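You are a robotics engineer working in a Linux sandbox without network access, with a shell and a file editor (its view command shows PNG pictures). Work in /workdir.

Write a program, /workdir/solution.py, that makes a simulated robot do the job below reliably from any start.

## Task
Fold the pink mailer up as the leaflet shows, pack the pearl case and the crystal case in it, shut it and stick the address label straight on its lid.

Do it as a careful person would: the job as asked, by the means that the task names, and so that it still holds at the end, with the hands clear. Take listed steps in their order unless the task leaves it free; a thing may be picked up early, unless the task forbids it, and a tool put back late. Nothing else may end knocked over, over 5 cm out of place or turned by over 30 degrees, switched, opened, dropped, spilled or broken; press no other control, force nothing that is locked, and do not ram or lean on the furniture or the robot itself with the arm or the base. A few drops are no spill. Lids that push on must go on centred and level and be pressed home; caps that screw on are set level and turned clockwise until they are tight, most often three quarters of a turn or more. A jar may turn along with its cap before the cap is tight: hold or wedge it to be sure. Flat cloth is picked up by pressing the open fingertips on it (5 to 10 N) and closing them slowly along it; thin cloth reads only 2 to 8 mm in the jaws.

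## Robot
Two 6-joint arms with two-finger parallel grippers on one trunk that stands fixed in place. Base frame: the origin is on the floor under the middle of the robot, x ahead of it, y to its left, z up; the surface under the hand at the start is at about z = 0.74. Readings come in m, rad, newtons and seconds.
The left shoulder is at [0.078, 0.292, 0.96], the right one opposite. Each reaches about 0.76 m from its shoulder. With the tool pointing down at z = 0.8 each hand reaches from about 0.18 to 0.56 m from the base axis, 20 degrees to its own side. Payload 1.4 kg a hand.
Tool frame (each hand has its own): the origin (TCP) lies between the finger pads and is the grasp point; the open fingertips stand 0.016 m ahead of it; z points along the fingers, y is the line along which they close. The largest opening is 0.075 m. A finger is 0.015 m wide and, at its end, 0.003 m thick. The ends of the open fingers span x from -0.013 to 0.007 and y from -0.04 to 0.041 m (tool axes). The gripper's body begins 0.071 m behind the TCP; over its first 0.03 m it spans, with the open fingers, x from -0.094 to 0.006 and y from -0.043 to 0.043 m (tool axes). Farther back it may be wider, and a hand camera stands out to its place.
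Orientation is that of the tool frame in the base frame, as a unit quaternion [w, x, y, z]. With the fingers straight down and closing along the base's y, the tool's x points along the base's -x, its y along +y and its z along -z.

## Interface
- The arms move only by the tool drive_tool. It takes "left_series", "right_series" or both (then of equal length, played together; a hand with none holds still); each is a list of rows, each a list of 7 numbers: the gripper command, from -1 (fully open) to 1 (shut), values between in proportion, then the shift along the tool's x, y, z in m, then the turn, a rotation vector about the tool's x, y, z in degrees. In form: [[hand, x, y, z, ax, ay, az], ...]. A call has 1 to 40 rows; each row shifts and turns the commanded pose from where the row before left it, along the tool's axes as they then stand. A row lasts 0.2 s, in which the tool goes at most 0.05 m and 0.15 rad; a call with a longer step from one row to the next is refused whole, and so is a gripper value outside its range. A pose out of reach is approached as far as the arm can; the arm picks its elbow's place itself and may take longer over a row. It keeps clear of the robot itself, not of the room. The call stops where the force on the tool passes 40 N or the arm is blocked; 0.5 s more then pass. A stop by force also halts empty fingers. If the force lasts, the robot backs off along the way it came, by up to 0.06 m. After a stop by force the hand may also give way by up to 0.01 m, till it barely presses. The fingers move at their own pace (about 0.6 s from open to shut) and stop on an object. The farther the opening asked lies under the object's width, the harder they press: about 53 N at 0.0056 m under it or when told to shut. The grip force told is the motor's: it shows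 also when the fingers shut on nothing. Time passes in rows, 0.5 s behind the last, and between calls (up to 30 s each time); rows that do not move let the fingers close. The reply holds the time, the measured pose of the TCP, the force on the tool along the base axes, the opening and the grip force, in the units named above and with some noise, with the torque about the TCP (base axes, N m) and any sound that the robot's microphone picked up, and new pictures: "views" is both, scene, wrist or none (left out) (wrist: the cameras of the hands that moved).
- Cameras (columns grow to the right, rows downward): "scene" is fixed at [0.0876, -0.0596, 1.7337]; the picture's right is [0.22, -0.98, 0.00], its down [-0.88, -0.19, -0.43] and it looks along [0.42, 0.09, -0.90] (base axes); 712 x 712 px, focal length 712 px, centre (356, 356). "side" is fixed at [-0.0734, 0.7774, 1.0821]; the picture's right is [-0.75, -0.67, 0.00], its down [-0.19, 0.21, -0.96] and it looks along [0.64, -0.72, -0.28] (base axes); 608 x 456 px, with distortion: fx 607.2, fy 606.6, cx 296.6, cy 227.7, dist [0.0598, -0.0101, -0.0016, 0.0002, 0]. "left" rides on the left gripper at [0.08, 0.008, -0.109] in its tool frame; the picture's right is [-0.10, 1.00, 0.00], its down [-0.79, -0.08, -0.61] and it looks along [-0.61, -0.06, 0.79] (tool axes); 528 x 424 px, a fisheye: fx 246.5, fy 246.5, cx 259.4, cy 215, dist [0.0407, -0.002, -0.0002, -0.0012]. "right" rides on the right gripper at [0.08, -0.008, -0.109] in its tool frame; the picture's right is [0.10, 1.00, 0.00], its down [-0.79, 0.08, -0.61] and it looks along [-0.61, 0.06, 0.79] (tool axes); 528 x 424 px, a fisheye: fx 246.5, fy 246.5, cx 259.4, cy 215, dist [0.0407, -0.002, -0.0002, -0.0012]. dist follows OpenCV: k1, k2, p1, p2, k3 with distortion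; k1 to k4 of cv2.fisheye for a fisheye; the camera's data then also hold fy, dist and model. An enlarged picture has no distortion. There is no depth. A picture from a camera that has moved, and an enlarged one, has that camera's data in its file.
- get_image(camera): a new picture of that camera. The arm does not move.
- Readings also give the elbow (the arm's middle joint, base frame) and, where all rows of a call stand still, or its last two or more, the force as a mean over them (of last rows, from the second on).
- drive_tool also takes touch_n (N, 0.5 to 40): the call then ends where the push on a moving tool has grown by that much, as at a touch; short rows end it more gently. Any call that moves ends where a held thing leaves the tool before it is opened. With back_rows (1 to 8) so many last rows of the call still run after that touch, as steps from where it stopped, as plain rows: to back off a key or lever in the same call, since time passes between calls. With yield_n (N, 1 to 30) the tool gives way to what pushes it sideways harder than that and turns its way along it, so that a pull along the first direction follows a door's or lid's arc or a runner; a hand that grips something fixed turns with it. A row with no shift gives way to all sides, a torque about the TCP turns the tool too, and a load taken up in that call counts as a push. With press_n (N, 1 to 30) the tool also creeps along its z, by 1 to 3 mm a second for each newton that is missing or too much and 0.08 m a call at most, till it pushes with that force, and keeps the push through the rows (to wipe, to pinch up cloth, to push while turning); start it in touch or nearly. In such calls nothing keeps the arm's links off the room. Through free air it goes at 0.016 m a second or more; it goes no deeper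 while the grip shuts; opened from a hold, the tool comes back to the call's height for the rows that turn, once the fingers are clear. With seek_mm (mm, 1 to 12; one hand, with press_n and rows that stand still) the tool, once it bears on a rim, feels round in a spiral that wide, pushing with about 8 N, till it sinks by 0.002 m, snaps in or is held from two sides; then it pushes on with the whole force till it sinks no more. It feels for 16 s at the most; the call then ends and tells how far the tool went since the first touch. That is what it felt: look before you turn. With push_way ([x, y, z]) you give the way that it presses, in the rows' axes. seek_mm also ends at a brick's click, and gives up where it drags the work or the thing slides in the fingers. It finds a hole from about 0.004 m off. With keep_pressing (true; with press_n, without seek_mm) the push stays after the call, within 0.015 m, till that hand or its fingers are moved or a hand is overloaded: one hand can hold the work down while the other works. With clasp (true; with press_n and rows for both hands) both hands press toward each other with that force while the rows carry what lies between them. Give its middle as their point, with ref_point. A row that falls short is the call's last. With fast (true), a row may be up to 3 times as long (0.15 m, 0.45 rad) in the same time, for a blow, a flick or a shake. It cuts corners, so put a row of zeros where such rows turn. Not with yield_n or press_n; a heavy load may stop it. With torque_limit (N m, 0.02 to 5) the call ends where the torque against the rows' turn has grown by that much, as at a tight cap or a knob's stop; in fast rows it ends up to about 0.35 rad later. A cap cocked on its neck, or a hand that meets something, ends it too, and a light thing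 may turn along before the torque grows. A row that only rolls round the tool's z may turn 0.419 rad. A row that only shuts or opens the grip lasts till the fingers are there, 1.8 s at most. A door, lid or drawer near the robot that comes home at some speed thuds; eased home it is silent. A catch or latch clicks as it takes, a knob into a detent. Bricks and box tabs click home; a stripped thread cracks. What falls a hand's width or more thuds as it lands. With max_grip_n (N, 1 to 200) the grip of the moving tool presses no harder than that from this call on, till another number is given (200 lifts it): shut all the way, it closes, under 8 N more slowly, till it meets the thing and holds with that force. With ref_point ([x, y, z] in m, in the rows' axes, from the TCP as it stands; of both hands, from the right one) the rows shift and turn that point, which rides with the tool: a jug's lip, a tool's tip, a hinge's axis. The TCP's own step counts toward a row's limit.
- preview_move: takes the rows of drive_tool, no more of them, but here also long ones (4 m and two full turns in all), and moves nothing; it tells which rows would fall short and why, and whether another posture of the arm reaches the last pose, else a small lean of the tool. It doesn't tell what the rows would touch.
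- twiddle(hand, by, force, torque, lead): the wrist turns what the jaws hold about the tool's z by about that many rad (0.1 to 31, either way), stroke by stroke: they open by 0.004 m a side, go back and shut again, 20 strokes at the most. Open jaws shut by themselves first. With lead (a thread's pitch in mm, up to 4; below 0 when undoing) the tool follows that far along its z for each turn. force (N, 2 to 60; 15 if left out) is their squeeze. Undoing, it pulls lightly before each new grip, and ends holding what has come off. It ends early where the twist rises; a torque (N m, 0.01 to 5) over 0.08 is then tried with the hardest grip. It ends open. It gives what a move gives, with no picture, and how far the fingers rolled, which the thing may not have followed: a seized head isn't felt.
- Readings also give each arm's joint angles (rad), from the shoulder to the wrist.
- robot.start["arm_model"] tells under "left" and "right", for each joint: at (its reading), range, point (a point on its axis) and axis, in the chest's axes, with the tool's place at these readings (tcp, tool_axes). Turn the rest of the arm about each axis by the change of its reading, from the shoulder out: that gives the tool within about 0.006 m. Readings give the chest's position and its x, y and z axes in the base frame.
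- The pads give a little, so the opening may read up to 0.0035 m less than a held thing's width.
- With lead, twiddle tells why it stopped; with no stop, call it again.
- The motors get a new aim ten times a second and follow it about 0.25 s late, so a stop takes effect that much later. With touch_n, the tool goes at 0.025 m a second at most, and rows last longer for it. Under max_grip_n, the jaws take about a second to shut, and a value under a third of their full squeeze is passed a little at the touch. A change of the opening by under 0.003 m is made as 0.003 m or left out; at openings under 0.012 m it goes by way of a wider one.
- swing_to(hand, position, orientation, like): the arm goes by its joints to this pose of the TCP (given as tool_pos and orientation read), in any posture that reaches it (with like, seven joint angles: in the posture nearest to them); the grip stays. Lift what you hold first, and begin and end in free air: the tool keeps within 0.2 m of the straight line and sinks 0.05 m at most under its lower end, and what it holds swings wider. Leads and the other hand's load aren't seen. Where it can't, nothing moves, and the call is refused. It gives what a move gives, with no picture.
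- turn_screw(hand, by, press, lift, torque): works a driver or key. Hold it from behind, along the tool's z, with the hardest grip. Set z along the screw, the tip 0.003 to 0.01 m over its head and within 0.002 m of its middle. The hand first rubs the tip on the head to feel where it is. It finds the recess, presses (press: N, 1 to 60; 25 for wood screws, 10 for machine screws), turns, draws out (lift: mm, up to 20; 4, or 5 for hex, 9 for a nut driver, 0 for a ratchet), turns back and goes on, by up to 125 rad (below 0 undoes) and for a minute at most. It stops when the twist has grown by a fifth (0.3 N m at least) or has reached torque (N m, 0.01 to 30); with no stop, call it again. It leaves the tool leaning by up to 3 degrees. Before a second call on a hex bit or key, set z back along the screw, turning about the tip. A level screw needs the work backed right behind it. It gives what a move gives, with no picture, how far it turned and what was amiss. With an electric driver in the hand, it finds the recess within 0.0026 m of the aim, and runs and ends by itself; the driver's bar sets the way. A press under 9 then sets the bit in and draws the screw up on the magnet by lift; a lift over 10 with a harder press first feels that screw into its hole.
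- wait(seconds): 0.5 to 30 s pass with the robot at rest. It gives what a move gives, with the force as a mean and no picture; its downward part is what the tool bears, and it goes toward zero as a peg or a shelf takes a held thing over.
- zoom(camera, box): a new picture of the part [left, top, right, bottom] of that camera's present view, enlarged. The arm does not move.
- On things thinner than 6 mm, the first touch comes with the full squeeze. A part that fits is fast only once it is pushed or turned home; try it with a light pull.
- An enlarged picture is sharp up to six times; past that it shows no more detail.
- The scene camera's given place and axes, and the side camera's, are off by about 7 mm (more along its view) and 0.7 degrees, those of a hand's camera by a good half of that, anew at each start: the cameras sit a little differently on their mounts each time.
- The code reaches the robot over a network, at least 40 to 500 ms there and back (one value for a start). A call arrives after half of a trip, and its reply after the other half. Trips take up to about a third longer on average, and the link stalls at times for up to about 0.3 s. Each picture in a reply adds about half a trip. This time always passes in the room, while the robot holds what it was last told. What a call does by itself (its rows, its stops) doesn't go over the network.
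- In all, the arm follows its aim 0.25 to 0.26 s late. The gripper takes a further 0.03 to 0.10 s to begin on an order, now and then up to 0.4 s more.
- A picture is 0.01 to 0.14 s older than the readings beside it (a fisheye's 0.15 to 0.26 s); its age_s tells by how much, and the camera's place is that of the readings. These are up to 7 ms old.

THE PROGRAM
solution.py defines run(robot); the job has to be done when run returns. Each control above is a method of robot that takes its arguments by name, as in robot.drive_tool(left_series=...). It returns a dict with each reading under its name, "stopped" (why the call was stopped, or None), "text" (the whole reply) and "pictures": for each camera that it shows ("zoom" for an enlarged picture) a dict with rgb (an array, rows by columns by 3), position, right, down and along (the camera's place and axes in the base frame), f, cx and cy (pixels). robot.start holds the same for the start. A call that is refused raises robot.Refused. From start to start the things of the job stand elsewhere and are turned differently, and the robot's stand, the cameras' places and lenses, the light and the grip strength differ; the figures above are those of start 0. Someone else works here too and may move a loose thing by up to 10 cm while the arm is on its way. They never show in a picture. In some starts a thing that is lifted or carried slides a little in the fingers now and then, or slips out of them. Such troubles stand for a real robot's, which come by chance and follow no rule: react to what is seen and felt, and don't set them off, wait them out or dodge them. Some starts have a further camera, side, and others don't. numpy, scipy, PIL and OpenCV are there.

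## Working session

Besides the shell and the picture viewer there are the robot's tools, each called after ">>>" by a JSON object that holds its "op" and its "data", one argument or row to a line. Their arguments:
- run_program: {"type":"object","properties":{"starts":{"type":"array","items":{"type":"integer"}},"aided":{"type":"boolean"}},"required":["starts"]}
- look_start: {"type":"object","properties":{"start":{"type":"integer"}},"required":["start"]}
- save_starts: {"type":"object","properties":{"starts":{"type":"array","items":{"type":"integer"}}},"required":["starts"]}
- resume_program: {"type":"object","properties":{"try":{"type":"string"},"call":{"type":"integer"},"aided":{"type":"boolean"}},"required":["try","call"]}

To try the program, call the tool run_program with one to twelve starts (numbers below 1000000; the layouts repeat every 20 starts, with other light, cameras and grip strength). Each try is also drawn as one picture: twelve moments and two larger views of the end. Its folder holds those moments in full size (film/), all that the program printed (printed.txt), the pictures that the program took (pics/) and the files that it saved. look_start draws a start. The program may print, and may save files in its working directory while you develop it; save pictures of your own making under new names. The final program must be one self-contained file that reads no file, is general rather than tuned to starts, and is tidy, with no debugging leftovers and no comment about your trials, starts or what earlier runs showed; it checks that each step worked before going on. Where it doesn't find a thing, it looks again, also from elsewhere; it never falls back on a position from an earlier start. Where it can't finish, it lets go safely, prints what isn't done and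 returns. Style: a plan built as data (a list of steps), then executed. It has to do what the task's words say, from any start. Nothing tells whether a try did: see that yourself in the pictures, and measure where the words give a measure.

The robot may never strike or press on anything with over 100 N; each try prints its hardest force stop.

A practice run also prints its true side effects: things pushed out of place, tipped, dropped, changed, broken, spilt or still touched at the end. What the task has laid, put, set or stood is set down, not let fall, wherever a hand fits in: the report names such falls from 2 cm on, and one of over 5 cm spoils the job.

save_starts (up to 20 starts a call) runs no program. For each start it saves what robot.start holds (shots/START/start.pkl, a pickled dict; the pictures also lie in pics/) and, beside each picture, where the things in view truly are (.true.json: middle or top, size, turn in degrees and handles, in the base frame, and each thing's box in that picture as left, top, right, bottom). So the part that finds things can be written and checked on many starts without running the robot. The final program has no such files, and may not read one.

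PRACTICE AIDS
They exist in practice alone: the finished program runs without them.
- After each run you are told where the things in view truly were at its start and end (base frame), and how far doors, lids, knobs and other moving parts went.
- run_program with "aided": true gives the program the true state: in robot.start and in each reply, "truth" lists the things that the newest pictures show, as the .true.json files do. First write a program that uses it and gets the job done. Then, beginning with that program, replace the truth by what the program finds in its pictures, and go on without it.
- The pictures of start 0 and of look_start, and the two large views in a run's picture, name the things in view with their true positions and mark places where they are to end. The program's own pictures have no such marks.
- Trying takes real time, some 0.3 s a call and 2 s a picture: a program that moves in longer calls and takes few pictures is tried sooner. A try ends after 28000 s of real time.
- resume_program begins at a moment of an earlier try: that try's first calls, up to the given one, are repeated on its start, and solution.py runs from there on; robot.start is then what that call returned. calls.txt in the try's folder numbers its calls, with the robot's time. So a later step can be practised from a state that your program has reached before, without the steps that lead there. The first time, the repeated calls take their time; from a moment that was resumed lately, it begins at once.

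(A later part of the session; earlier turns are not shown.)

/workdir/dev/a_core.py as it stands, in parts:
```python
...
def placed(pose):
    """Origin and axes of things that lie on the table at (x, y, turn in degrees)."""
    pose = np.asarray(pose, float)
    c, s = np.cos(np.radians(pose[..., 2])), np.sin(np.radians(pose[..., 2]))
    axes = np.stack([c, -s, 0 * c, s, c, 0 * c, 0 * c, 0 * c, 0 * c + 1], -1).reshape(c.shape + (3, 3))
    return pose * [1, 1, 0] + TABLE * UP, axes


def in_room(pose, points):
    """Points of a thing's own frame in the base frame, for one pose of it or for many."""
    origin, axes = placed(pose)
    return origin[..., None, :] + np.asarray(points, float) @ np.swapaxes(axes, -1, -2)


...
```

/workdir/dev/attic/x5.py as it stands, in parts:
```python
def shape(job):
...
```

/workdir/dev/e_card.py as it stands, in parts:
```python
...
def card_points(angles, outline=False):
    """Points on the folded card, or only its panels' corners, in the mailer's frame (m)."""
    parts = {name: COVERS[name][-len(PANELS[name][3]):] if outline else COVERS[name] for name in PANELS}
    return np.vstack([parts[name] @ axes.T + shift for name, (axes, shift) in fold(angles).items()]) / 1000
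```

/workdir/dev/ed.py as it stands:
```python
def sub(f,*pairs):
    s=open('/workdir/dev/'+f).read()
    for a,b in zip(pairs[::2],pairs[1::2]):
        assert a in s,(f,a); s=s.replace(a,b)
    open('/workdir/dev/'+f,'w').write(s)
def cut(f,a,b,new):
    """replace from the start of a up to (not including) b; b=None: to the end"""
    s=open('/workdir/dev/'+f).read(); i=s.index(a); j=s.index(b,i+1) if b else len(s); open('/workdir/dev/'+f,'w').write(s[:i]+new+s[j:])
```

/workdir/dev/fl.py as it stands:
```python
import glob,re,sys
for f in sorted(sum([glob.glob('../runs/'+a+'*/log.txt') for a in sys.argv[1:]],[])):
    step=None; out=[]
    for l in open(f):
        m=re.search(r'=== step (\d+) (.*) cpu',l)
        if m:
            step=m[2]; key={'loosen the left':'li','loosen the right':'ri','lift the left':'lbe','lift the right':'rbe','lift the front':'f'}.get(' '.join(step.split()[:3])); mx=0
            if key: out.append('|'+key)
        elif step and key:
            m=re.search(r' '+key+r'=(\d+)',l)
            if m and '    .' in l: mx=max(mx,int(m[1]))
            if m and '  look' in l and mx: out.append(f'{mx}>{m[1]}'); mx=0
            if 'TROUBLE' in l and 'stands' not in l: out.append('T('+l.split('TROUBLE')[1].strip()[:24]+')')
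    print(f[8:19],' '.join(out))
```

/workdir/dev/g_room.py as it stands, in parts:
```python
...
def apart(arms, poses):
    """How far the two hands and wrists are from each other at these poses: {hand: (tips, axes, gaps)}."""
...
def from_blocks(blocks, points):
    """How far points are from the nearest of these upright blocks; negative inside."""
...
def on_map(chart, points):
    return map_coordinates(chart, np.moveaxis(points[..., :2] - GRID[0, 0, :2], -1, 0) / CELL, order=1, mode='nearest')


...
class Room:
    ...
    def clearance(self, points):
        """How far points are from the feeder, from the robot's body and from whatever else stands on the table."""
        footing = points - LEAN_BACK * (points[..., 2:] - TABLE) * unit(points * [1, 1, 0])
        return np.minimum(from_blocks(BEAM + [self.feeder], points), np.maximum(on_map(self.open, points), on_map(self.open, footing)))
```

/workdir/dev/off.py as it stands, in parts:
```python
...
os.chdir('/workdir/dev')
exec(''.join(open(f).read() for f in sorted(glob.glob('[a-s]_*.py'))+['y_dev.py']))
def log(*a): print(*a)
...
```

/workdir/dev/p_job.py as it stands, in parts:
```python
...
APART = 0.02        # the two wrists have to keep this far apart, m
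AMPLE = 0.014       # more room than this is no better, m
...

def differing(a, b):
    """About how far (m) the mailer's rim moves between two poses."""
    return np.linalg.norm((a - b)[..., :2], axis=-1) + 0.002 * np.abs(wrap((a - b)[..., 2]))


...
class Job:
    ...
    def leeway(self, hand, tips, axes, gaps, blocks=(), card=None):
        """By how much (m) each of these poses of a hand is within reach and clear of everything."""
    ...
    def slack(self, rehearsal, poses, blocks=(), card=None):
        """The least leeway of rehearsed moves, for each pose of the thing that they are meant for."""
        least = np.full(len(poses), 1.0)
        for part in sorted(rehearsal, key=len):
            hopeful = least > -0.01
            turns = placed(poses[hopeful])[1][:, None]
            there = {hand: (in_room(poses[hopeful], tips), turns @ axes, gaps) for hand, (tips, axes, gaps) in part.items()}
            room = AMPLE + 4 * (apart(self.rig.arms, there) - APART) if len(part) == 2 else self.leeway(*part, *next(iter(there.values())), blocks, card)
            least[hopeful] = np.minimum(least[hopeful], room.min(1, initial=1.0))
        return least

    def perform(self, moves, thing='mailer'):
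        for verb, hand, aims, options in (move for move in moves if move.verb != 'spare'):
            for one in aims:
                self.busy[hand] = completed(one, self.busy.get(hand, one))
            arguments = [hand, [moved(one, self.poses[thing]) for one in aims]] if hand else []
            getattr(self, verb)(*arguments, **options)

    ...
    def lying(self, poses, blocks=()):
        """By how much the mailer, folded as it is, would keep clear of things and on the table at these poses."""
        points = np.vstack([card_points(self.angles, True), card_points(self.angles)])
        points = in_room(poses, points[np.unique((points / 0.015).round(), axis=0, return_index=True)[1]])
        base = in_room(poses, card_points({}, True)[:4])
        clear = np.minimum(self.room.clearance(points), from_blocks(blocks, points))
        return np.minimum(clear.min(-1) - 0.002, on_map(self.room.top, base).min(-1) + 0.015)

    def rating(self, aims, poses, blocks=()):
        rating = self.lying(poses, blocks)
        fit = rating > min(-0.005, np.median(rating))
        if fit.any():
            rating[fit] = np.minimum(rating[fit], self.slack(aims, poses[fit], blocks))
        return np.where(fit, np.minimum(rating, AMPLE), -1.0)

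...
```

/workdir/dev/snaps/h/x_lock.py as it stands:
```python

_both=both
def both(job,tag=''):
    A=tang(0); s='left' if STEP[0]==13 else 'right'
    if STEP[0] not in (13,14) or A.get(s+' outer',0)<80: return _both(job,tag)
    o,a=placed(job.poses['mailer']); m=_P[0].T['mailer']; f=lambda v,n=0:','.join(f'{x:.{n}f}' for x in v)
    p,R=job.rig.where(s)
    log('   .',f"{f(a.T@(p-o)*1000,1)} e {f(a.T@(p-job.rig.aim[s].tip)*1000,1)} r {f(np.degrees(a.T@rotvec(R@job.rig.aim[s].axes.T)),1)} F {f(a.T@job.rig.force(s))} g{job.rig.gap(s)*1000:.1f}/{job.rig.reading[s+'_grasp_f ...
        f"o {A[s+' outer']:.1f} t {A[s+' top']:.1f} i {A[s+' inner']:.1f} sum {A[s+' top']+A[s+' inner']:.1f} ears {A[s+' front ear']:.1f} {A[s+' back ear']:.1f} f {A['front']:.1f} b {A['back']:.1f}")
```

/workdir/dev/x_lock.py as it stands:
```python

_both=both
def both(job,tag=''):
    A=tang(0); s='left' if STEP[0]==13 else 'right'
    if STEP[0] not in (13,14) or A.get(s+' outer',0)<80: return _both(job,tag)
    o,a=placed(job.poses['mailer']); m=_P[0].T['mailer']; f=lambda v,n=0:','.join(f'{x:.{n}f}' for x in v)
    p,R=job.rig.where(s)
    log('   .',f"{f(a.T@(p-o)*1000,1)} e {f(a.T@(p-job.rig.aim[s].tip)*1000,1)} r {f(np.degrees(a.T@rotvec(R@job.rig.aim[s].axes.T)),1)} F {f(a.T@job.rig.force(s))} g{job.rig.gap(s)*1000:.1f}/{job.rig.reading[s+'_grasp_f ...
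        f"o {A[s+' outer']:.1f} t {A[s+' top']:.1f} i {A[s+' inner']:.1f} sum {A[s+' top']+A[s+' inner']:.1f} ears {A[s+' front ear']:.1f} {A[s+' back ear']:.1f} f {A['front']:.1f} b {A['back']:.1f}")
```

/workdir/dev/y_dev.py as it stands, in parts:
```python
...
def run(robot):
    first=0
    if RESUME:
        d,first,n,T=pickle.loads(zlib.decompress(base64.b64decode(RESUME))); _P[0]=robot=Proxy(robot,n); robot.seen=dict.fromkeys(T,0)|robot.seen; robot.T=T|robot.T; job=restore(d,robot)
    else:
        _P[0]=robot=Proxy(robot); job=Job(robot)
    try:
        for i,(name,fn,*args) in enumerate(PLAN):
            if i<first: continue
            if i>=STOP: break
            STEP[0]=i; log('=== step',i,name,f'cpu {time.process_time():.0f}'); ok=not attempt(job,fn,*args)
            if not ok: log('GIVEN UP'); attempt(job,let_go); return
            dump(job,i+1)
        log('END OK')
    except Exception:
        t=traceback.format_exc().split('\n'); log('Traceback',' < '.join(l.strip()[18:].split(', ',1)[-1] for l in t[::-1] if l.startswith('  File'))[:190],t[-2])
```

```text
truly, at the end (base frame, m): pink mailer middle [0.326, 0.0, 0.741], turned -91.0 degrees; pink mailer inside top [0.33, 0.0, 0.742], turned -91.0 degrees; address label middle [0.329, -0.021, 0.795], turned -91.0 degrees; pink mailer left wall top middle [0.328, 0.089, 0.796], turned to 93.5 degrees (shut 90.0, open 0.0); pink mailer right wall top middle [0.324, -0.09, 0.796], turned to 82.7 degrees (shut 90.0, open 0.0); pink mailer left outer wall middle [0.328, 0.092, 0.769], turned to 89.5 degrees (shut 90.0, open 0.0); pink mailer left lid wing middle [0.328, 0.082, 0.774], turned to 90.5 degrees (shut 90.0, open 0.0); pink mailer left inner wall middle [0.328, 0.086, 0.769], turned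 to 85.7 degrees (shut 90.0, open 0.0); pink mailer right outer wall middle [0.324, -0.092, 0.769], turned to 89.5 degrees (shut 90.0, open 0.0); pink mailer right lid wing middle [0.324, -0.082, 0.774], turned to 90.0 degrees (shut 90.0, open 0.0); pink mailer right inner wall middle [0.324, -0.086, 0.77], turned to 96.5 degrees (shut 90.0, open 0.0); label feeder middle [0.596, -0.189, 0.777], turned -54.0 degrees; pink mailer lid middle [0.326, 0.0, 0.794], turned to 91.2 degrees (shut 90.0, open 0.0); pink mailer back wall middle [0.377, -0.001, 0.769], turned to 91.2 degrees (shut 90.0, open 0.0); pink mailer front wall middle [0.273, 0.001, 0.768], turned to 89.2 degrees (shut 90.0, open 0.0); pink mailer tuck flap middle [0.276, 0.001, 0.767], turned to 88.3 degrees (shut 90.0, open 0.0)
truly, parts that move: pink mailer right front ear turns from 90 (shut) to 0 (open) degrees: -0 at the start, -14.9 to 161 on the way, 89.5 at the end; pink mailer front wall turns from 90 (shut) to 0 (open) degrees: 0 at the start, 0 to 143.2 on the way, 89.2 at the end; pink mailer right outer wall turns from 90 (shut) to 0 (open) degrees: -0 at the start, -0.2 to 90.5 on the way, 89.5 at the end; pink mailer right wall top turns from 90 (shut) to 0 (open) degrees: 0 at the start, -1.1 to 84.5 on the way, 82.7 at the end; pink mailer right inner wall turns from 90 (shut) to 0 (open) degrees: 0 at the start, 0 to 137.8 on the way, 96.5 at the end; pink mailer right back ear turns from 90 (shut) to 0 (open) degrees: 0 at the start, 0 to 157.8 on the way, 89.4 at the end; pink mailer left front ear turns from 90 (shut) to 0 (open) degrees: -0 at the start, -14.9 to 163.7 on the way, 89.7 at the end; pink mailer back wall turns from 90 (shut) to 0 (open) degrees: -0 at the start, -0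 to 91.4 on the way, 91.2 at the end

start 76: the program did not end by itself; ended at 376 s after 207 calls; force stops 0; side effects: none; picture: runs/120_start76/film.png
truly, at the start (base frame, m): pink mailer middle [0.376, 0.03, 0.741], turned -75.0 degrees; pearl case middle [0.38, 0.303, 0.748], turned -36.0 degrees; pink mailer inside top [0.379, 0.031, 0.742], turned -75.0 degrees; crystal case middle [0.601, 0.286, 0.748], turned -39.0 degrees; address label middle [0.444, -0.391, 0.815], turned -112.0 degrees; pink mailer left inner wall middle [0.329, 0.203, 0.741], turned to 0.0 degrees (shut 90.0, open 0.0); pink mailer left wall top middle [0.337, 0.174, 0.741], turned to 0.0 degrees (shut 90.0, open 0.0); pink mailer left front ear middle [0.271, 0.118, 0.741], turned to -0.0 degrees (shut 90.0, open 0.0); pink mailer left outer wall middle [0.345, 0.145, 0.741], turned to -0.0 degrees (shut 90.0, open 0.0); label feeder middle [0.484, -0.407, 0.777], turned -112.0 degrees; pink mailer left back ear middle [0.422, 0.158, 0.741], turned to 0.0 degrees (shut 90.0, open 0.0); pink mailer front wall middle [0.299, 0.009, 0.741], turned to 0.0 degrees (shut 90.0, open 0.0); pink mailer back wall middle [0.453, 0.051, 0.741], turned to -0.0 degrees (shut 90.0, open 0.0); pink mailer left lid wing middle [0.502, 0.17, 0.741], turned to 0.0 degrees (shut 90.0, open 0.0); pink mailer lid middle [0.528, 0.071, 0.741], turned to -0.0 degrees (shut 90.0, open 0.0); pink mailer right front ear middle [0.329, -0.098, 0.741], turned to -0.0 degrees (shut 90.0, open 0.0)
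truly, at the end (base frame, m): pink mailer middle [0.281, 0.002, 0.741], turned -90.0 degrees; pearl case middle [0.38, 0.303, 0.748], turned -36.0 degrees; pink mailer inside top [0.285, 0.002, 0.743], turned -90.0 degrees; crystal case middle [0.601, 0.286, 0.748], turned -39.0 degrees; address label middle [0.444, -0.391, 0.815], turned -112.0 degrees; pink mailer left inner wall middle [0.282, 0.179, 0.751], turned to 20.9 degrees (shut 90.0, open 0.0); pink mailer left wall top middle [0.282, 0.151, 0.741], turned to 0.5 degrees (shut 90.0, open 0.0); pink mailer right inner wall middle [0.28, -0.176, 0.751], turned to 21.0 degrees (shut 90.0, open 0.0); pink mailer right back ear middle [0.359, -0.109, 0.749], turned to 20.7 degrees (shut 90.0, open 0.0); pink mailer left outer wall middle [0.282, 0.121, 0.741], turned to 0.0 degrees (shut 90.0, open 0.0); pink mailer left back ear middle [0.36, 0.089, 0.764], turned to 92.3 degrees (shut 90.0, open 0.0); label feeder middle [0.484, -0.407, 0.777], turned -112.0 degrees; pink mailer right lid wing middle [0.44, -0.101, 0.741], turned to 0.4 degrees (shut 90.0, open 0.0); pink mailer right wall top middle [0.281, -0.148, 0.741], turned to 0.9 degrees (shut 90.0, open 0.0); pink mailer right outer wall middle [0.281, -0.118, 0.741], turned to 0.1 degrees (shut 90.0, open 0.0); pink mailer left front ear middle [0.204, 0.114, 0.742], turned to 0.0 degrees (shut 90.0, open 0.0)
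truly, parts that move: pink mailer left inner wall turns from 90 (shut) to 0 (open) degrees: 0 at the start, 0 to 43.9 on the way, 20.9 at the end; pink mailer left wall top turns from 90 (shut) to 0 (open) degrees: 0 at the start, 0 to 10.9 on the way, 0.5 at the end; pink mailer left front ear turns from 90 (shut) to 0 (open) degrees: -0 at the start, -0 to -0 on the way, 0 at the end; pink mailer left outer wall turns from 90 (shut) to 0 (open) degrees: -0 at the start, -0.2 to 0.1 on the way, 0 at the end; pink mailer left back ear turns from 90 (shut) to 0 (open) degrees: 0 at the start, 0 to 156 on the way, 92.3 at the end; pink mailer front wall turns from 90 (shut) to 0 (open) degrees: 0 at the start, 0 to 0.2 on the way, 0.2 at the end; pink mailer back wall turns from 90 (shut) to 0 (open) degrees: -0 at the start, -0 to 0.2 on the way, 0.1 at the end; pink mailer left lid wing turns from 90 (shut) to 0 (open) degrees: 0 at the start, -0.1 to 0.4 on the way, -0 at the end

start 77: the program ran to its end; ended at 1970 s after 894 calls; force stops 0; side effects: none; picture: runs/120_start77/film.png
truly, at the start (base frame, m): pink mailer middle [0.264, -0.122, 0.741], turned -91.0 degrees; pearl case middle [0.214, 0.246, 0.748], turned 99.0 degrees; pink mailer inside top [0.268, -0.122, 0.742], turned -91.0 degrees; crystal case middle [0.357, 0.294, 0.748], turned 142.0 degrees; address label middle [0.384, -0.335, 0.815], turned -86.0 degrees; label feeder middle [0.426, -0.332, 0.777], turned -86.0 degrees; pink mailer left inner wall middle [0.266, 0.057, 0.741], turned to 0.0 degrees (shut 90.0, open 0.0); pink mailer left wall top middle [0.265, 0.027, 0.741], turned to 0.0 degrees (shut 90.0, open 0.0); pink mailer right back ear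 middle [0.341, -0.235, 0.741], turned to 0.0 degrees (shut 90.0, open 0.0); pink mailer left outer wall middle [0.265, -0.003, 0.741], turned to -0.0 degrees (shut 90.0, open 0.0); pink mailer right lid wing middle [0.422, -0.226, 0.741], turned to 0.0 degrees (shut 90.0, open 0.0); pink mailer right outer wall middle [0.263, -0.242, 0.741], turned to -0.0 degrees (shut 90.0, open 0.0); pink mailer left back ear middle [0.343, -0.011, 0.741], turned to 0.0 degrees (shut 90.0, open 0.0); pink mailer left front ear middle [0.187, -0.009, 0.741], turned to -0.0 degrees (shut 90.0, open 0.0); pink mailer right wall top middle [0.262, -0.272, 0.741], turned to 0.0 degrees (shut 90.0, open 0.0); pink mailer right inner wall middle [0.262, -0.301, 0.741], turned to 0.0 degrees (shut 90.0, open 0.0)
truly, at the end (base frame, m): pink mailer middle [0.339, 0.0, 0.741], turned -89.0 degrees; pink mailer inside top [0.343, 0.0, 0.742], turned -89.0 degrees; address label middle [0.344, -0.022, 0.795], turned -90.0 degrees; label feeder middle [0.426, -0.332, 0.777], turned -86.0 degrees; pink mailer left wall top middle [0.338, 0.09, 0.796], turned to 90.7 degrees (shut 90.0, open 0.0); pink mailer right wall top middle [0.34, -0.089, 0.796], turned to 84.7 degrees (shut 90.0, open 0.0); pink mailer left outer wall middle [0.338, 0.092, 0.769], turned to 89.5 degrees (shut 90.0, open 0.0); pink mailer left front ear middle [0.308, 0.089, 0.767], turned to 89.4 degrees (shut 90.0, open 0.0); pink mailer left lid wing middle [0.338, 0.082, 0.774], turned to 90.4 degrees (shut 90.0, open 0.0); pink mailer left inner wall middle [0.338, 0.086, 0.769], turned to 88.6 degrees (shut 90.0, open 0.0); pink mailer right outer wall middle [0.34, -0.092, 0.769], turned to 89.5 degrees (shut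 90.0, open 0.0); pink mailer right lid wing middle [0.34, -0.082, 0.774], turned to 91.3 degrees (shut 90.0, open 0.0); pink mailer right inner wall middle [0.34, -0.086, 0.77], turned to 94.5 degrees (shut 90.0, open 0.0); pink mailer right front ear middle [0.31, -0.09, 0.767], turned to 89.5 degrees (shut 90.0, open 0.0); pink mailer lid middle [0.339, 0.0, 0.794], turned to 91.2 degrees (shut 90.0, open 0.0); pink mailer back wall middle [0.391, 0.001, 0.769], turned to 91.2 degrees (shut 90.0, open 0.0)
truly, parts that move: pink mailer left inner wall turns from 90 (shut) to 0 (open) degrees: 0 at the start, 0 to 132.1 on the way, 88.6 at the end; pink mailer left wall top turns from 90 (shut) to 0 (open) degrees: 0 at the start, 0 to 92.1 on the way, 90.7 at the end; pink mailer right back ear turns from 90 (shut) to 0 (open) degrees: 0 at the start, 0 to 155.4 on the way, 89.4 at the end; pink mailer left outer wall turns from 90 (shut) to 0 (open) degrees: -0 at the start, -0.2 to 90.6 on the way, 89.5 at the end; pink mailer right lid wing turns from 90 (shut) to 0 (open) degrees: 0 at the start, 0 to 154.1 on the way, 91.3 at the end; pink mailer right outer wall turns from 90 (shut) to 0 (open) degrees: -0 at the start, -0.3 to 90.5 on the way, 89.5 at the end; pink mailer left back ear turns from 90 (shut) to 0 (open) degrees: 0 at the start, 0 to 156.8 on the way, 90 at the end; pink mailer left front ear turns from 90 (shut) to 0 (open) degrees: -0 at the start, -13.3 to 154 on the way, 89.4 at the end

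start 78: the program ran to its end; ended at 1546 s after 706 calls; force stops 1, the hardest at 40 N; side effects: none; picture: runs/120_start78/film.png
truly, at the start (base frame, m): pink mailer middle [0.31, -0.054, 0.741], turned -102.0 degrees; pearl case middle [0.466, 0.116, 0.748], turned -131.0 degrees; pink mailer inside top [0.314, -0.055, 0.742], turned -102.0 degrees; crystal case middle [0.332, 0.282, 0.748], turned 11.0 degrees; address label middle [0.497, -0.24, 0.815], turned -108.0 degrees; pink mailer left inner wall middle [0.347, 0.121, 0.741], turned to 0.0 degrees (shut 90.0, open 0.0); pink mailer left wall top middle [0.341, 0.092, 0.741], turned to 0.0 degrees (shut 90.0, open 0.0); pink mailer left outer wall middle [0.335, 0.062, 0.741], turned to -0.0 degrees (shut 90.0, open 0.0); pink mailer left front ear middle [0.257, 0.071, 0.741], turned to -0.0 degrees (shut 90.0, open 0.0); pink mailer right outer wall middle [0.285, -0.171, 0.741], turned to -0.0 degrees (shut 90.0, open 0.0); pink mailer left back ear middle [0.41, 0.039, 0.741], turned to 0.0 degrees (shut 90.0, open 0.0); pink mailer right back ear middle [0.363, -0.18, 0.741], turned to 0.0 degrees (shut 90.0, open 0.0); pink mailer back wall middle [0.388, -0.071, 0.741], turned to -0.0 degrees (shut 90.0, open 0.0); pink mailer right wall top middle [0.279, -0.201, 0.741], turned to 0.0 degrees (shut 90.0, open 0.0); pink mailer right front ear middle [0.211, -0.148, 0.741], turned to -0.0 degrees (shut 90.0, open 0.0); pink mailer front wall middle [0.233, -0.038, 0.741], turned to 0.0 degrees (shut 90.0, open 0.0)
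truly, at the end (base frame, m): pink mailer middle [0.374, 0.001, 0.741], turned -91.0 degrees; pink mailer inside top [0.378, 0.001, 0.742], turned -91.0 degrees; address label middle [0.374, -0.017, 0.795], turned -90.0 degrees; label feeder middle [0.538, -0.253, 0.777], turned -108.0 degrees; pink mailer right wall top middle [0.373, -0.088, 0.796], turned to 82.0 degrees (shut 90.0, open 0.0); pink mailer left wall top middle [0.376, 0.091, 0.796], turned to 87.5 degrees (shut 90.0, open 0.0); pink mailer right outer wall middle [0.373, -0.091, 0.769], turned to 89.5 degrees (shut 90.0, open 0.0); pink mailer right lid wing middle [0.373, -0.081, 0.774], turned to 90.1 degrees (shut 90.0, open 0.0); pink mailer right inner wall middle [0.373, -0.085, 0.77], turned to 97.2 degrees (shut 90.0, open 0.0); pink mailer left front ear middle [0.346, 0.091, 0.767], turned to 89.5 degrees (shut 90.0, open 0.0); pink mailer left outer wall middle [0.376, 0.093, 0.769], turned to 89.5 degrees (shut 90.0, open 0.0); pink mailer left lid wing middle [0.376, 0.083, 0.774], turned to 91.0 degrees (shut 90.0, open 0.0); pink mailer left inner wall middle [0.376, 0.087, 0.769], turned to 91.7 degrees (shut 90.0, open 0.0); pink mailer lid middle [0.374, 0.001, 0.794], turned to 91.2 degrees (shut 90.0, open 0.0); pink mailer back wall middle [0.426, 0.0, 0.769], turned to 91.3 degrees (shut 90.0, open 0.0); pink mailer front wall middle [0.322, 0.002, 0.768], turned to 89.2 degrees (shut 90.0, open 0.0)
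truly, parts that move: pink mailer left inner wall turns from 90 (shut) to 0 (open) degrees: 0 at the start, 0 to 139.7 on the way, 91.7 at the end; pink mailer left wall top turns from 90 (shut) to 0 (open) degrees: 0 at the start, -1.4 to 88.8 on the way, 87.5 at the end; pink mailer left outer wall turns from 90 (shut) to 0 (open) degrees: -0 at the start, -0.2 to 90.6 on the way, 89.5 at the end; pink mailer left front ear turns from 90 (shut) to 0 (open) degrees: -0 at the start, -25.9 to 162.6 on the way, 89.5 at the end; pink mailer right outer wall turns from 90 (shut) to 0 (open) degrees: -0 at the start, -0.2 to 90.6 on the way, 89.5 at the end; pink mailer left back ear turns from 90 (shut) to 0 (open) degrees: 0 at the start, 0 to 158.9 on the way, 89.5 at the end; pink mailer right back ear turns from 90 (shut) to 0 (open) degrees: 0 at the start, 0 to 161.7 on the way, 89.5 at the end; pink mailer back wall turns from 90 (shut) to 0 (open) degrees: -0 at the start, -0.1 to 91.7 on the way, 91.3 at the end

start 79: the program did not end by itself; ended at 1107 s after 516 calls; force stops 0; side effects: parcel right back ear is still touched; picture: runs/120_start79/film.png
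truly, at the start (base frame, m): pink mailer middle [0.282, 0.052, 0.741], turned -88.0 degrees; pearl case middle [0.351, 0.299, 0.748], turned 116.0 degrees; pink mailer inside top [0.286, 0.052, 0.742], turned -88.0 degrees; crystal case middle [0.533, 0.303, 0.748], turned 60.0 degrees; address label middle [0.447, -0.309, 0.815], turned -88.0 degrees; pink mailer right outer wall middle [0.286, -0.068, 0.741], turned to -0.0 degrees (shut 90.0, open 0.0); pink mailer right wall top middle [0.287, -0.098, 0.741], turned to 0.0 degrees (shut 90.0, open 0.0); pink mailer right front ear middle [0.208, -0.063, 0.741], turned to -0.0 degrees (shut 90.0, open 0.0); pink mailer right inner wall middle [0.288, -0.128, 0.741], turned to 0.0 degrees (shut 90.0, open 0.0); pink mailer right back ear middle [0.364, -0.058, 0.741], turned to 0.0 degrees (shut 90.0, open 0.0); pink mailer front wall middle [0.203, 0.049, 0.741], turned to -0.0 degrees (shut 90.0, open 0.0); pink mailer back wall middle [0.361, 0.054, 0.741], turned to -0.0 degrees (shut 90.0, open 0.0); pink mailer left outer wall middle [0.278, 0.171, 0.741], turned to -0.0 degrees (shut 90.0, open 0.0); pink mailer left wall top middle [0.277, 0.201, 0.741], turned to 0.0 degrees (shut 90.0, open 0.0); pink mailer right lid wing middle [0.444, -0.045, 0.741], turned to 0.0 degrees (shut 90.0, open 0.0); pink mailer left inner wall middle [0.275, 0.231, 0.741], turned to 0.0 degrees (shut 90.0, open 0.0)
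truly, at the end (base frame, m): pink mailer middle [0.336, -0.029, 0.742], turned -94.0 degrees; pearl case middle [0.351, 0.299, 0.748], turned 116.0 degrees; pink mailer inside top [0.34, -0.03, 0.743], turned -94.0 degrees; crystal case middle [0.533, 0.303, 0.748], turned 60.0 degrees; address label middle [0.447, -0.309, 0.815], turned -88.0 degrees; pink mailer right back ear middle [0.36, -0.131, 0.767], turned to 63.0 degrees (shut 90.0, open 0.0); pink mailer right outer wall middle [0.327, -0.149, 0.741], turned to 0.6 degrees (shut 90.0, open 0.0); pink mailer right front ear middle [0.297, -0.114, 0.769], turned to 96.3 degrees (shut 90.0, open 0.0); pink mailer right wall top middle [0.325, -0.179, 0.741], turned to 0.7 degrees (shut 90.0, open 0.0); pink mailer right lid wing middle [0.38, -0.136, 0.848], turned to 0.3 degrees (shut 90.0, open 0.0); pink mailer right inner wall middle [0.323, -0.206, 0.752], turned to 21.1 degrees (shut 90.0, open 0.0); pink mailer back wall middle [0.388, -0.033, 0.769], turned to 90.5 degrees (shut 90.0, open 0.0); pink mailer front wall middle [0.281, -0.025, 0.769], turned to 84.9 degrees (shut 90.0, open 0.0); pink mailer lid middle [0.388, -0.034, 0.847], turned to -1.5 degrees (shut 90.0, open 0.0); pink mailer tuck flap middle [0.389, -0.035, 0.922], turned to 0.3 degrees (shut 90.0, open 0.0); pink mailer left back ear middle [0.372, 0.059, 0.768], turned to 85.0 degrees (shut 90.0, open 0.0)
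truly, parts that move: pink mailer right outer wall turns from 90 (shut) to 0 (open) degrees: -0 at the start, -0.2 to 0.8 on the way, 0.6 at the end; pink mailer right wall top turns from 90 (shut) to 0 (open) degrees: 0 at the start, -1.9 to 2.1 on the way, 0.7 at the end; pink mailer right front ear turns from 90 (shut) to 0 (open) degrees: -0 at the start, -24.8 to 162.9 on the way, 96.3 at the end; pink mailer right inner wall turns from 90 (shut) to 0 (open) degrees: 0 at the start, 0 to 47.1 on the way, 21.1 at the end; pink mailer right back ear turns from 90 (shut) to 0 (open) degrees: 0 at the start, 0 to 155.1 on the way, 63 at the end; pink mailer front wall turns from 90 (shut) to 0 (open) degrees: -0 at the start, -0 to 146.3 on the way, 84.9 at the end; pink mailer back wall turns from 90 (shut) to 0 (open) degrees: -0 at the start, -0.1 to 90.9 on the way, 90.5 at the end; pink mailer left outer wall turns from 90 (shut) to 0 (open) degrees: -0 at the start, -0.2 to 41.2 on the way, 12.7 at the end
```

```bash
cd /workdir/dev; for s in 70 73 76 79; do echo == $s; tail -3 ../runs/120_start$s/log.txt | cut -c1-200; tail -3 ../runs/120_start$s/calls.txt | cut -c1-200; tail -5 ../runs/120_start$s/printed.txt; ls -la --time-style=full-iso ../runs/120_start$s | grep -v ck_ | awk '{print $5,$7,$9}' | tr '\n' ';'; echo; done; free -m; df -h /workdir | tail -1; du -sh ../runs
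```

```text
== 70
[697]     . l L -133,1,120 e 1,1,3 F 0.5,0.9,-0.2 g12  | box -0,3,1 1 t0 
[702]   look 386,3,-79 d0,0,0 e-2,-0,-0.1 q0.75 l=-11 tk=62 lw=94/90 lt=91/83 li=88/96 rt=90/84 ri=89/95
[702] === step 20 shut the lid cpu 108
700 1407.6 s get_image
701 1407.8 s zoom
702 1408.1 s zoom
  ;4096 17:09:38.783803517 .;4096 16:48:51.151764941 ..;15247 00:00:00.000000000 calls.txt;4096 17:09:37.231803469 film;1139190 00:00:00.000000000 film.png;26776 17:09:00.827347955 log.txt;249497 17:09:00.819802343 looks.pkl;20480 17:08:57.906208583 pics;0 16:48:19.386666225 printed.txt;132301 16:48:19.067037121 solution.py;
== 73
[341]     . r L -43,-53,24 e -1,-1,-1 F -0.7,0.1,9.3 g2 | R 89,61,89 e -0,-0,-4 F -0.7,0.9,-0.7 g20  | box 2,1,1 -1 t0 b=31 f=90
[345]   look 352,-1,-92 d-1,-1,-1 e-1,0,0.2 q0.88 b=31
[345] === step 13 lock the left side wall cpu 61
343 658.5 s get_image
344 658.6 s zoom
345 658.7 s zoom
  ;4096 16:59:48.971785280 .;4096 16:48:51.151764941 ..;7258 00:00:00.000000000 calls.txt;4096 16:59:48.811785275 film;1112145 00:00:00.000000000 film.png;11653 16:59:18.867784350 log.txt;132670 16:59:18.863784349 looks.pkl;12288 16:59:16.776598675 pics;0 16:47:56.642714824 printed.txt;132301 16:47:56.343280974 solution.py;
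== 76
[202]     . r R 115,73,70 e 1,1,-0 F -0.4,-0.4,-1.3 g62  | box 1,1,1 0 t0 
[207]   look 280,2,-90 d-0,-1,0 e-1,0,-0.3 q0.96 rbe=20
[207] === step 7 fold the right back ear cpu 35
205 375.9 s get_image
206 376.1 s zoom
207 376.3 s zoom
  ;4096 16:55:35.807777453 .;4096 16:48:51.151764941 ..;4266 00:00:00.000000000 calls.txt;4096 16:55:35.747777451 film;1183283 00:00:00.000000000 film.png;5245 16:53:27.372275441 log.txt;71678 16:53:27.355773481 looks.pkl;12288 16:55:27.031777181 pics;0 16:47:56.024503270 printed.txt;132301 16:47:55.702227549 solution.py;
== 79
[512]     . l R 100,26,23 e 1,-7,-3 F 0.2,-1.1,6.4 g2 | L -97,12,101 e -1,0,0 F 0.0,0.0,-1.4 g44  | box 2,-5,2 1 t0 
[513]   TROUBLE the left wall has not clicked home
[516]   look 333,-30,-94 d-8,-3,1 e-3,-1,-0.5 q0.82 b=89 lo=12 lt=16 li=72
514 1106.1 s get_image
515 1106.4 s zoom
516 1106.7 s zoom
  ;4096 17:05:36.279796019 .;4096 16:48:51.151764941 ..;11085 00:00:00.000000000 calls.txt;4096 17:05:36.211796017 film;1062282 00:00:00.000000000 film.png;28086 17:05:03.971795020 log.txt;163355 17:05:03.971795020 looks.pkl;12288 17:05:01.806571860 pics;0 16:47:56.428161163 printed.txt;132301 16:47:56.135670977 solution.py;
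               total        used        free      shared  buff/cache   available
Mem:            3984         358        3435          13         441        3626
Swap:              0           0           0
/dev/vda        252G  9.9G   72G  13% /
8.3G	../runs
```

```bash
cd /workdir/dev; ./sm 120_start7 | cut -c1-900; python3 fl.py 120
```

```text
120_start70 #2 d Sc dd #8 d T[341:front 8] T[362:front 9] #13 clickclick #14 clickclick #20 [702 calls]
120_start71 #3 Sp d #5 Sc d d #8 T[269:front 9] #13 clickclick #14 clickclick #21 {pinch Pinch(hand='right', side=-1, tilt=35, roll=0) 0.005} d {note left on feeder 0.0} #22 {in label 20,0,-0.3 e-2,0,-0.3 q0.96} #23 {in label 20,0,-0.3 e-2,0,-0.3 q0.95} {in label 20,-0,-0.1 e-3,0,-0.2 q0.94} {END OK} [764 calls]
120_start72 ddddd #8 T[235:front 4] d L[250:d-48,36,14 q0.92] Sp d L[288:d-12,-36,5 q0.91] d T[316:front 9] ![327:"left hand out of reach, approached as far as arm can: row 3] T[327:a pose lies out of left arm's reach] ![328:row 2 (left hand): force on tool passed its limit at 40 N (r] d ddd #10 Sc #11 gL[489:-4.6,1.0,0.0 q0.88] #13 clickclick #14 clickclick #21 {pinch Pinch(hand='right', side=-1, tilt=35, roll=0) 0.005} d L[822:d33,4,6 q0.77] {note left on feeder 0.41} #22 {in label 22,-3,0.0 e-1,-1,-0.2 q0.88} #23 {in label 22,-3,-0.0 e-1,-1,-0.2 q0.88} d L[869:d-36,-0,2 q0.81] {in label 22,-3,0.3 e-2,-1,-0.1 q0.93} {END OK} [882 calls]
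120_start73 d #4 Sp d ![163:row 3 (left hand): force on tool passed its limit at 40 N (r] T[163:a hand was stopped: stopped in row 3 (left hand): force on t] ddd #12 gR[333:1.9,-5.7,0.0 q0.85] #13 [345 calls]
120_start74 ddddd #8 T[234:front 10] #9 gL[257:0.7,0.5,0.0 q0.53] #13 clickclick #14 clickclick #15 gL[435:2.3,0.1,0.0 q0.50] #21 {pinch Pinch(hand='right', side=1, tilt=35, roll=0) 0.005} d gR[598:4.6,2.3,0.0 q0.85] {note left on feeder 0.0} #22 {in label 19,1,-0.1 e-2,0,0.1 q0.60} #23 {in label 19,1,-0.0 e-2,-0,0.2 q0.68} d {in label 19,1,-0.2 e-1,0,0.3 q0.59} {END OK} [658 calls]
120_start75 ddd #13 clickclick #14 clickclick #21 {pinch Pinch(hand='right', side=1, tilt=35, roll=0) 0.005} d gR[549:4.7,-2.0,0.0 q0.85] {note left on feeder 0.0} #22 {in label 20,5,-0.3 e-1,1,-0.5 q0.88} #23 {in label 20,5,-0.4 e-1,1,-0.5 q0.88} d L[595:d-35,0,-1 q0.84] {in label 21,4,-0.4 e-1,1,-0.6 q0.91} {END OK} [608 calls]
120_start76 ddddd #7 [207 calls]
120_start77 ddddd #10 F ![260:"left hand out of reach, approached as far as arm can: row 1] T[260:a pose lies out of left arm's reach] F F Sp gR[342:-0.3,9.2,0.0 q0.86] #11 Sc #13 T[493:left hand has missed its hold] L[499:d11,11,-10 q0.66] clickclick #14 clickclick #16 T[644:pearl case is not in fingers] Sp #21 {pinch Pinch(hand='right', side=1, tilt=35, roll=0) 0.005} {note left on feeder 0.0} #22 {in label 23,5,-0.2 e-1,-1,0.9 q0.95} #23 {in label 23,5,-0.2 e-2,-1,0.9 q0.95} d {in label 23,5,-0.3 e-1,-1,0.7 q0.95} {END OK} [894 calls]
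120_start78 #2 Sp ![90:row 5 (left hand): held thing left tool; commanded pose is n] T[90:a hand was stopped: stopped in row 5 (left hand): held thing] Sp d #3 ![158:row 17 (right hand): force on tool passed its limit at 40 N ] T[158:a hand was stopped: stopped in row 17 (right hand): force on] dd #13 clickclick #14 clickclick #15 Sc #21 {pinch Pinch(hand='right', side=1, tilt=35, roll=0) 0.005} d {note left on feeder 0.0} #22 {in label 18,-0,0.6 e-1,-1,-0.3 q0.95} #23 {in label 18,-0,0.6 e-2,-1,-0.2 q0.95} d {in label 19,1,0.5 e-1,-1,-0.4 q0.91} {END OK} [706 calls]
120_start79 #2 d T[101:left inner 10] d #5 d L[178:d32,-5,-3 q0.93] dd #8 T[262:front 6] #13 T[441:left wall has not clicked home] T[513:left wall has not clicked home] [516 calls]
120_start70 |li 46>17 |ri 46>22 |lbe 36>11 |rbe 38>18 |f 8>8 46>22
120_start71 |li 46>20 |ri 47>17 |lbe 36>12 |rbe 41>20 |f 8>9 45>20
120_start72 |li 42>25 |ri 45>21 |lbe 40>19 |rbe 36>9 |f 5>4 11>9 T(a pose lies out of the l) 7>9 46>17
120_start73 |li 43>24 |ri 42>22 |lbe T(a hand was stopped: stop) 37>8 |rbe 40>20 |f 39>11
120_start74 |li 43>25 |ri 47>21 |lbe 40>20 |rbe 36>9 |f 10>10 50>26
120_start75 |li 42>22 |ri 40>18 |lbe 41>19 |rbe 39>18 |f 40>21
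120_start76 |li 38>22 |ri 41>23 |lbe 38>20 |rbe 40>20
120_start77 |li 38>23 |ri 47>17 |lbe 38>18 |rbe 36>8 |f 37>18
120_start78 |li T(a hand was stopped: stop) 46>19 |ri T(a hand was stopped: stop) 18>18 |lbe 39>18 |rbe 41>22 |f 39>20
120_start79 |li 16>10 59>29 |ri 47>21 |lbe 39>18 |rbe 37>17 |f 6>6 46>24
```

```bash
cd /workdir/dev; cat > mem.py <<'EOF'
import resource,sys,runpy
sys.argv=['dry']+sys.argv[1:]
runpy.run_path('/workdir/dev/dry'); print('peak MB',resource.getrusage(0).ru_maxrss//1024)
EOF
python3 mem.py 15; python3 - <<'EOF'
import sys; sys.path.insert(0,'/workdir/dev')
from ed import *
sub('p_job.py','''def differing(a, b):''','''def in_batches(rate, poses):
    """`rate(poses)`, worked out for a few poses at a time to spare the memory."""
    return np.concatenate([rate(poses[i:i + 64]) for i in range(0, len(poses), 64)])


def differing(a, b):''')
cut('p_job.py','        least = np.full(len(poses), 1.0)\n','    def perform','''        def room(some):
            turns = placed(some)[1][:, None]
            there = {hand: (in_room(some, tips), turns @ axes, gaps) for hand, (tips, axes, gaps) in part.items()}
            rooms = AMPLE + 4 * (apart(self.rig.arms, there) - APART) if len(part) == 2 else self.leeway(*part, *there[min(part)], blocks, card)
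            return rooms.min(1, initial=1.0)

        least = np.full(len(poses), 1.0)
        for part in sorted(rehearsal, key=len):
            hopeful = least > -0.01
            if hopeful.any():
                least[hopeful] = np.minimum(least[hopeful], in_batches(room, poses[hopeful]))
        return least

''')
cut('p_job.py','        points = np.vstack([card_points(self.angles, True), card_points(self.angles)])\n','    def rating','''        def room(some):
            there = in_room(some, points)
            clear = np.minimum(self.room.clearance(there), from_blocks(blocks, there))
            return np.minimum(clear.min(-1) - 0.002, on_map(self.room.top, in_room(some, base)).min(-1) + 0.015)

        points, base = np.vstack([card_points(self.angles, True), card_points(self.angles)]), card_points({}, True)[:4]
        points = points[np.unique((points / 0.015).round(), axis=0, return_index=True)[1]]
        return in_batches(room, poses.reshape(-1, 3)).reshape(poses.shape[:-1])

''')
sub('y_dev.py',"f'cpu {time.process_time():.0f}'","f'cpu {time.process_time():.0f} mb {__import__(\"resource\").getrusage(0).ru_maxrss//1024}'")
EOF
./bld x_lock.py; python3 mem.py 15; grep '=== step' /tmp/dry15/log.txt | awk '{print $4,$(NF-2),$NF}' | tr '\n' ';'
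```

```text
15 4:33,2,-90r14 6:31,0,-90r14 8:33,0,-90r14 13:38,0,-90r14 P368,-1,35,00005r 21:39,0,-72r14 40s ok
peak MB 1061
built 132768
15 4:33,2,-90r14 6:31,0,-90r14 8:33,0,-90r14 13:38,0,-90r14 P368,-1,35,00005r 21:39,0,-72r14 39s ok
peak MB 331
0 1 104;1 1 104;2 1 168;3 1 211;4 1 211;5 6 251;6 6 251;7 11 251;8 11 251;9 16 251;10 16 251;11 17 260;12 18 264;13 18 264;14 24 277;15 25 277;16 26 331;17 27 331;18 28 331;19 29 331;20 30 331;21 30 331;22 38 331;23 39 331;
```

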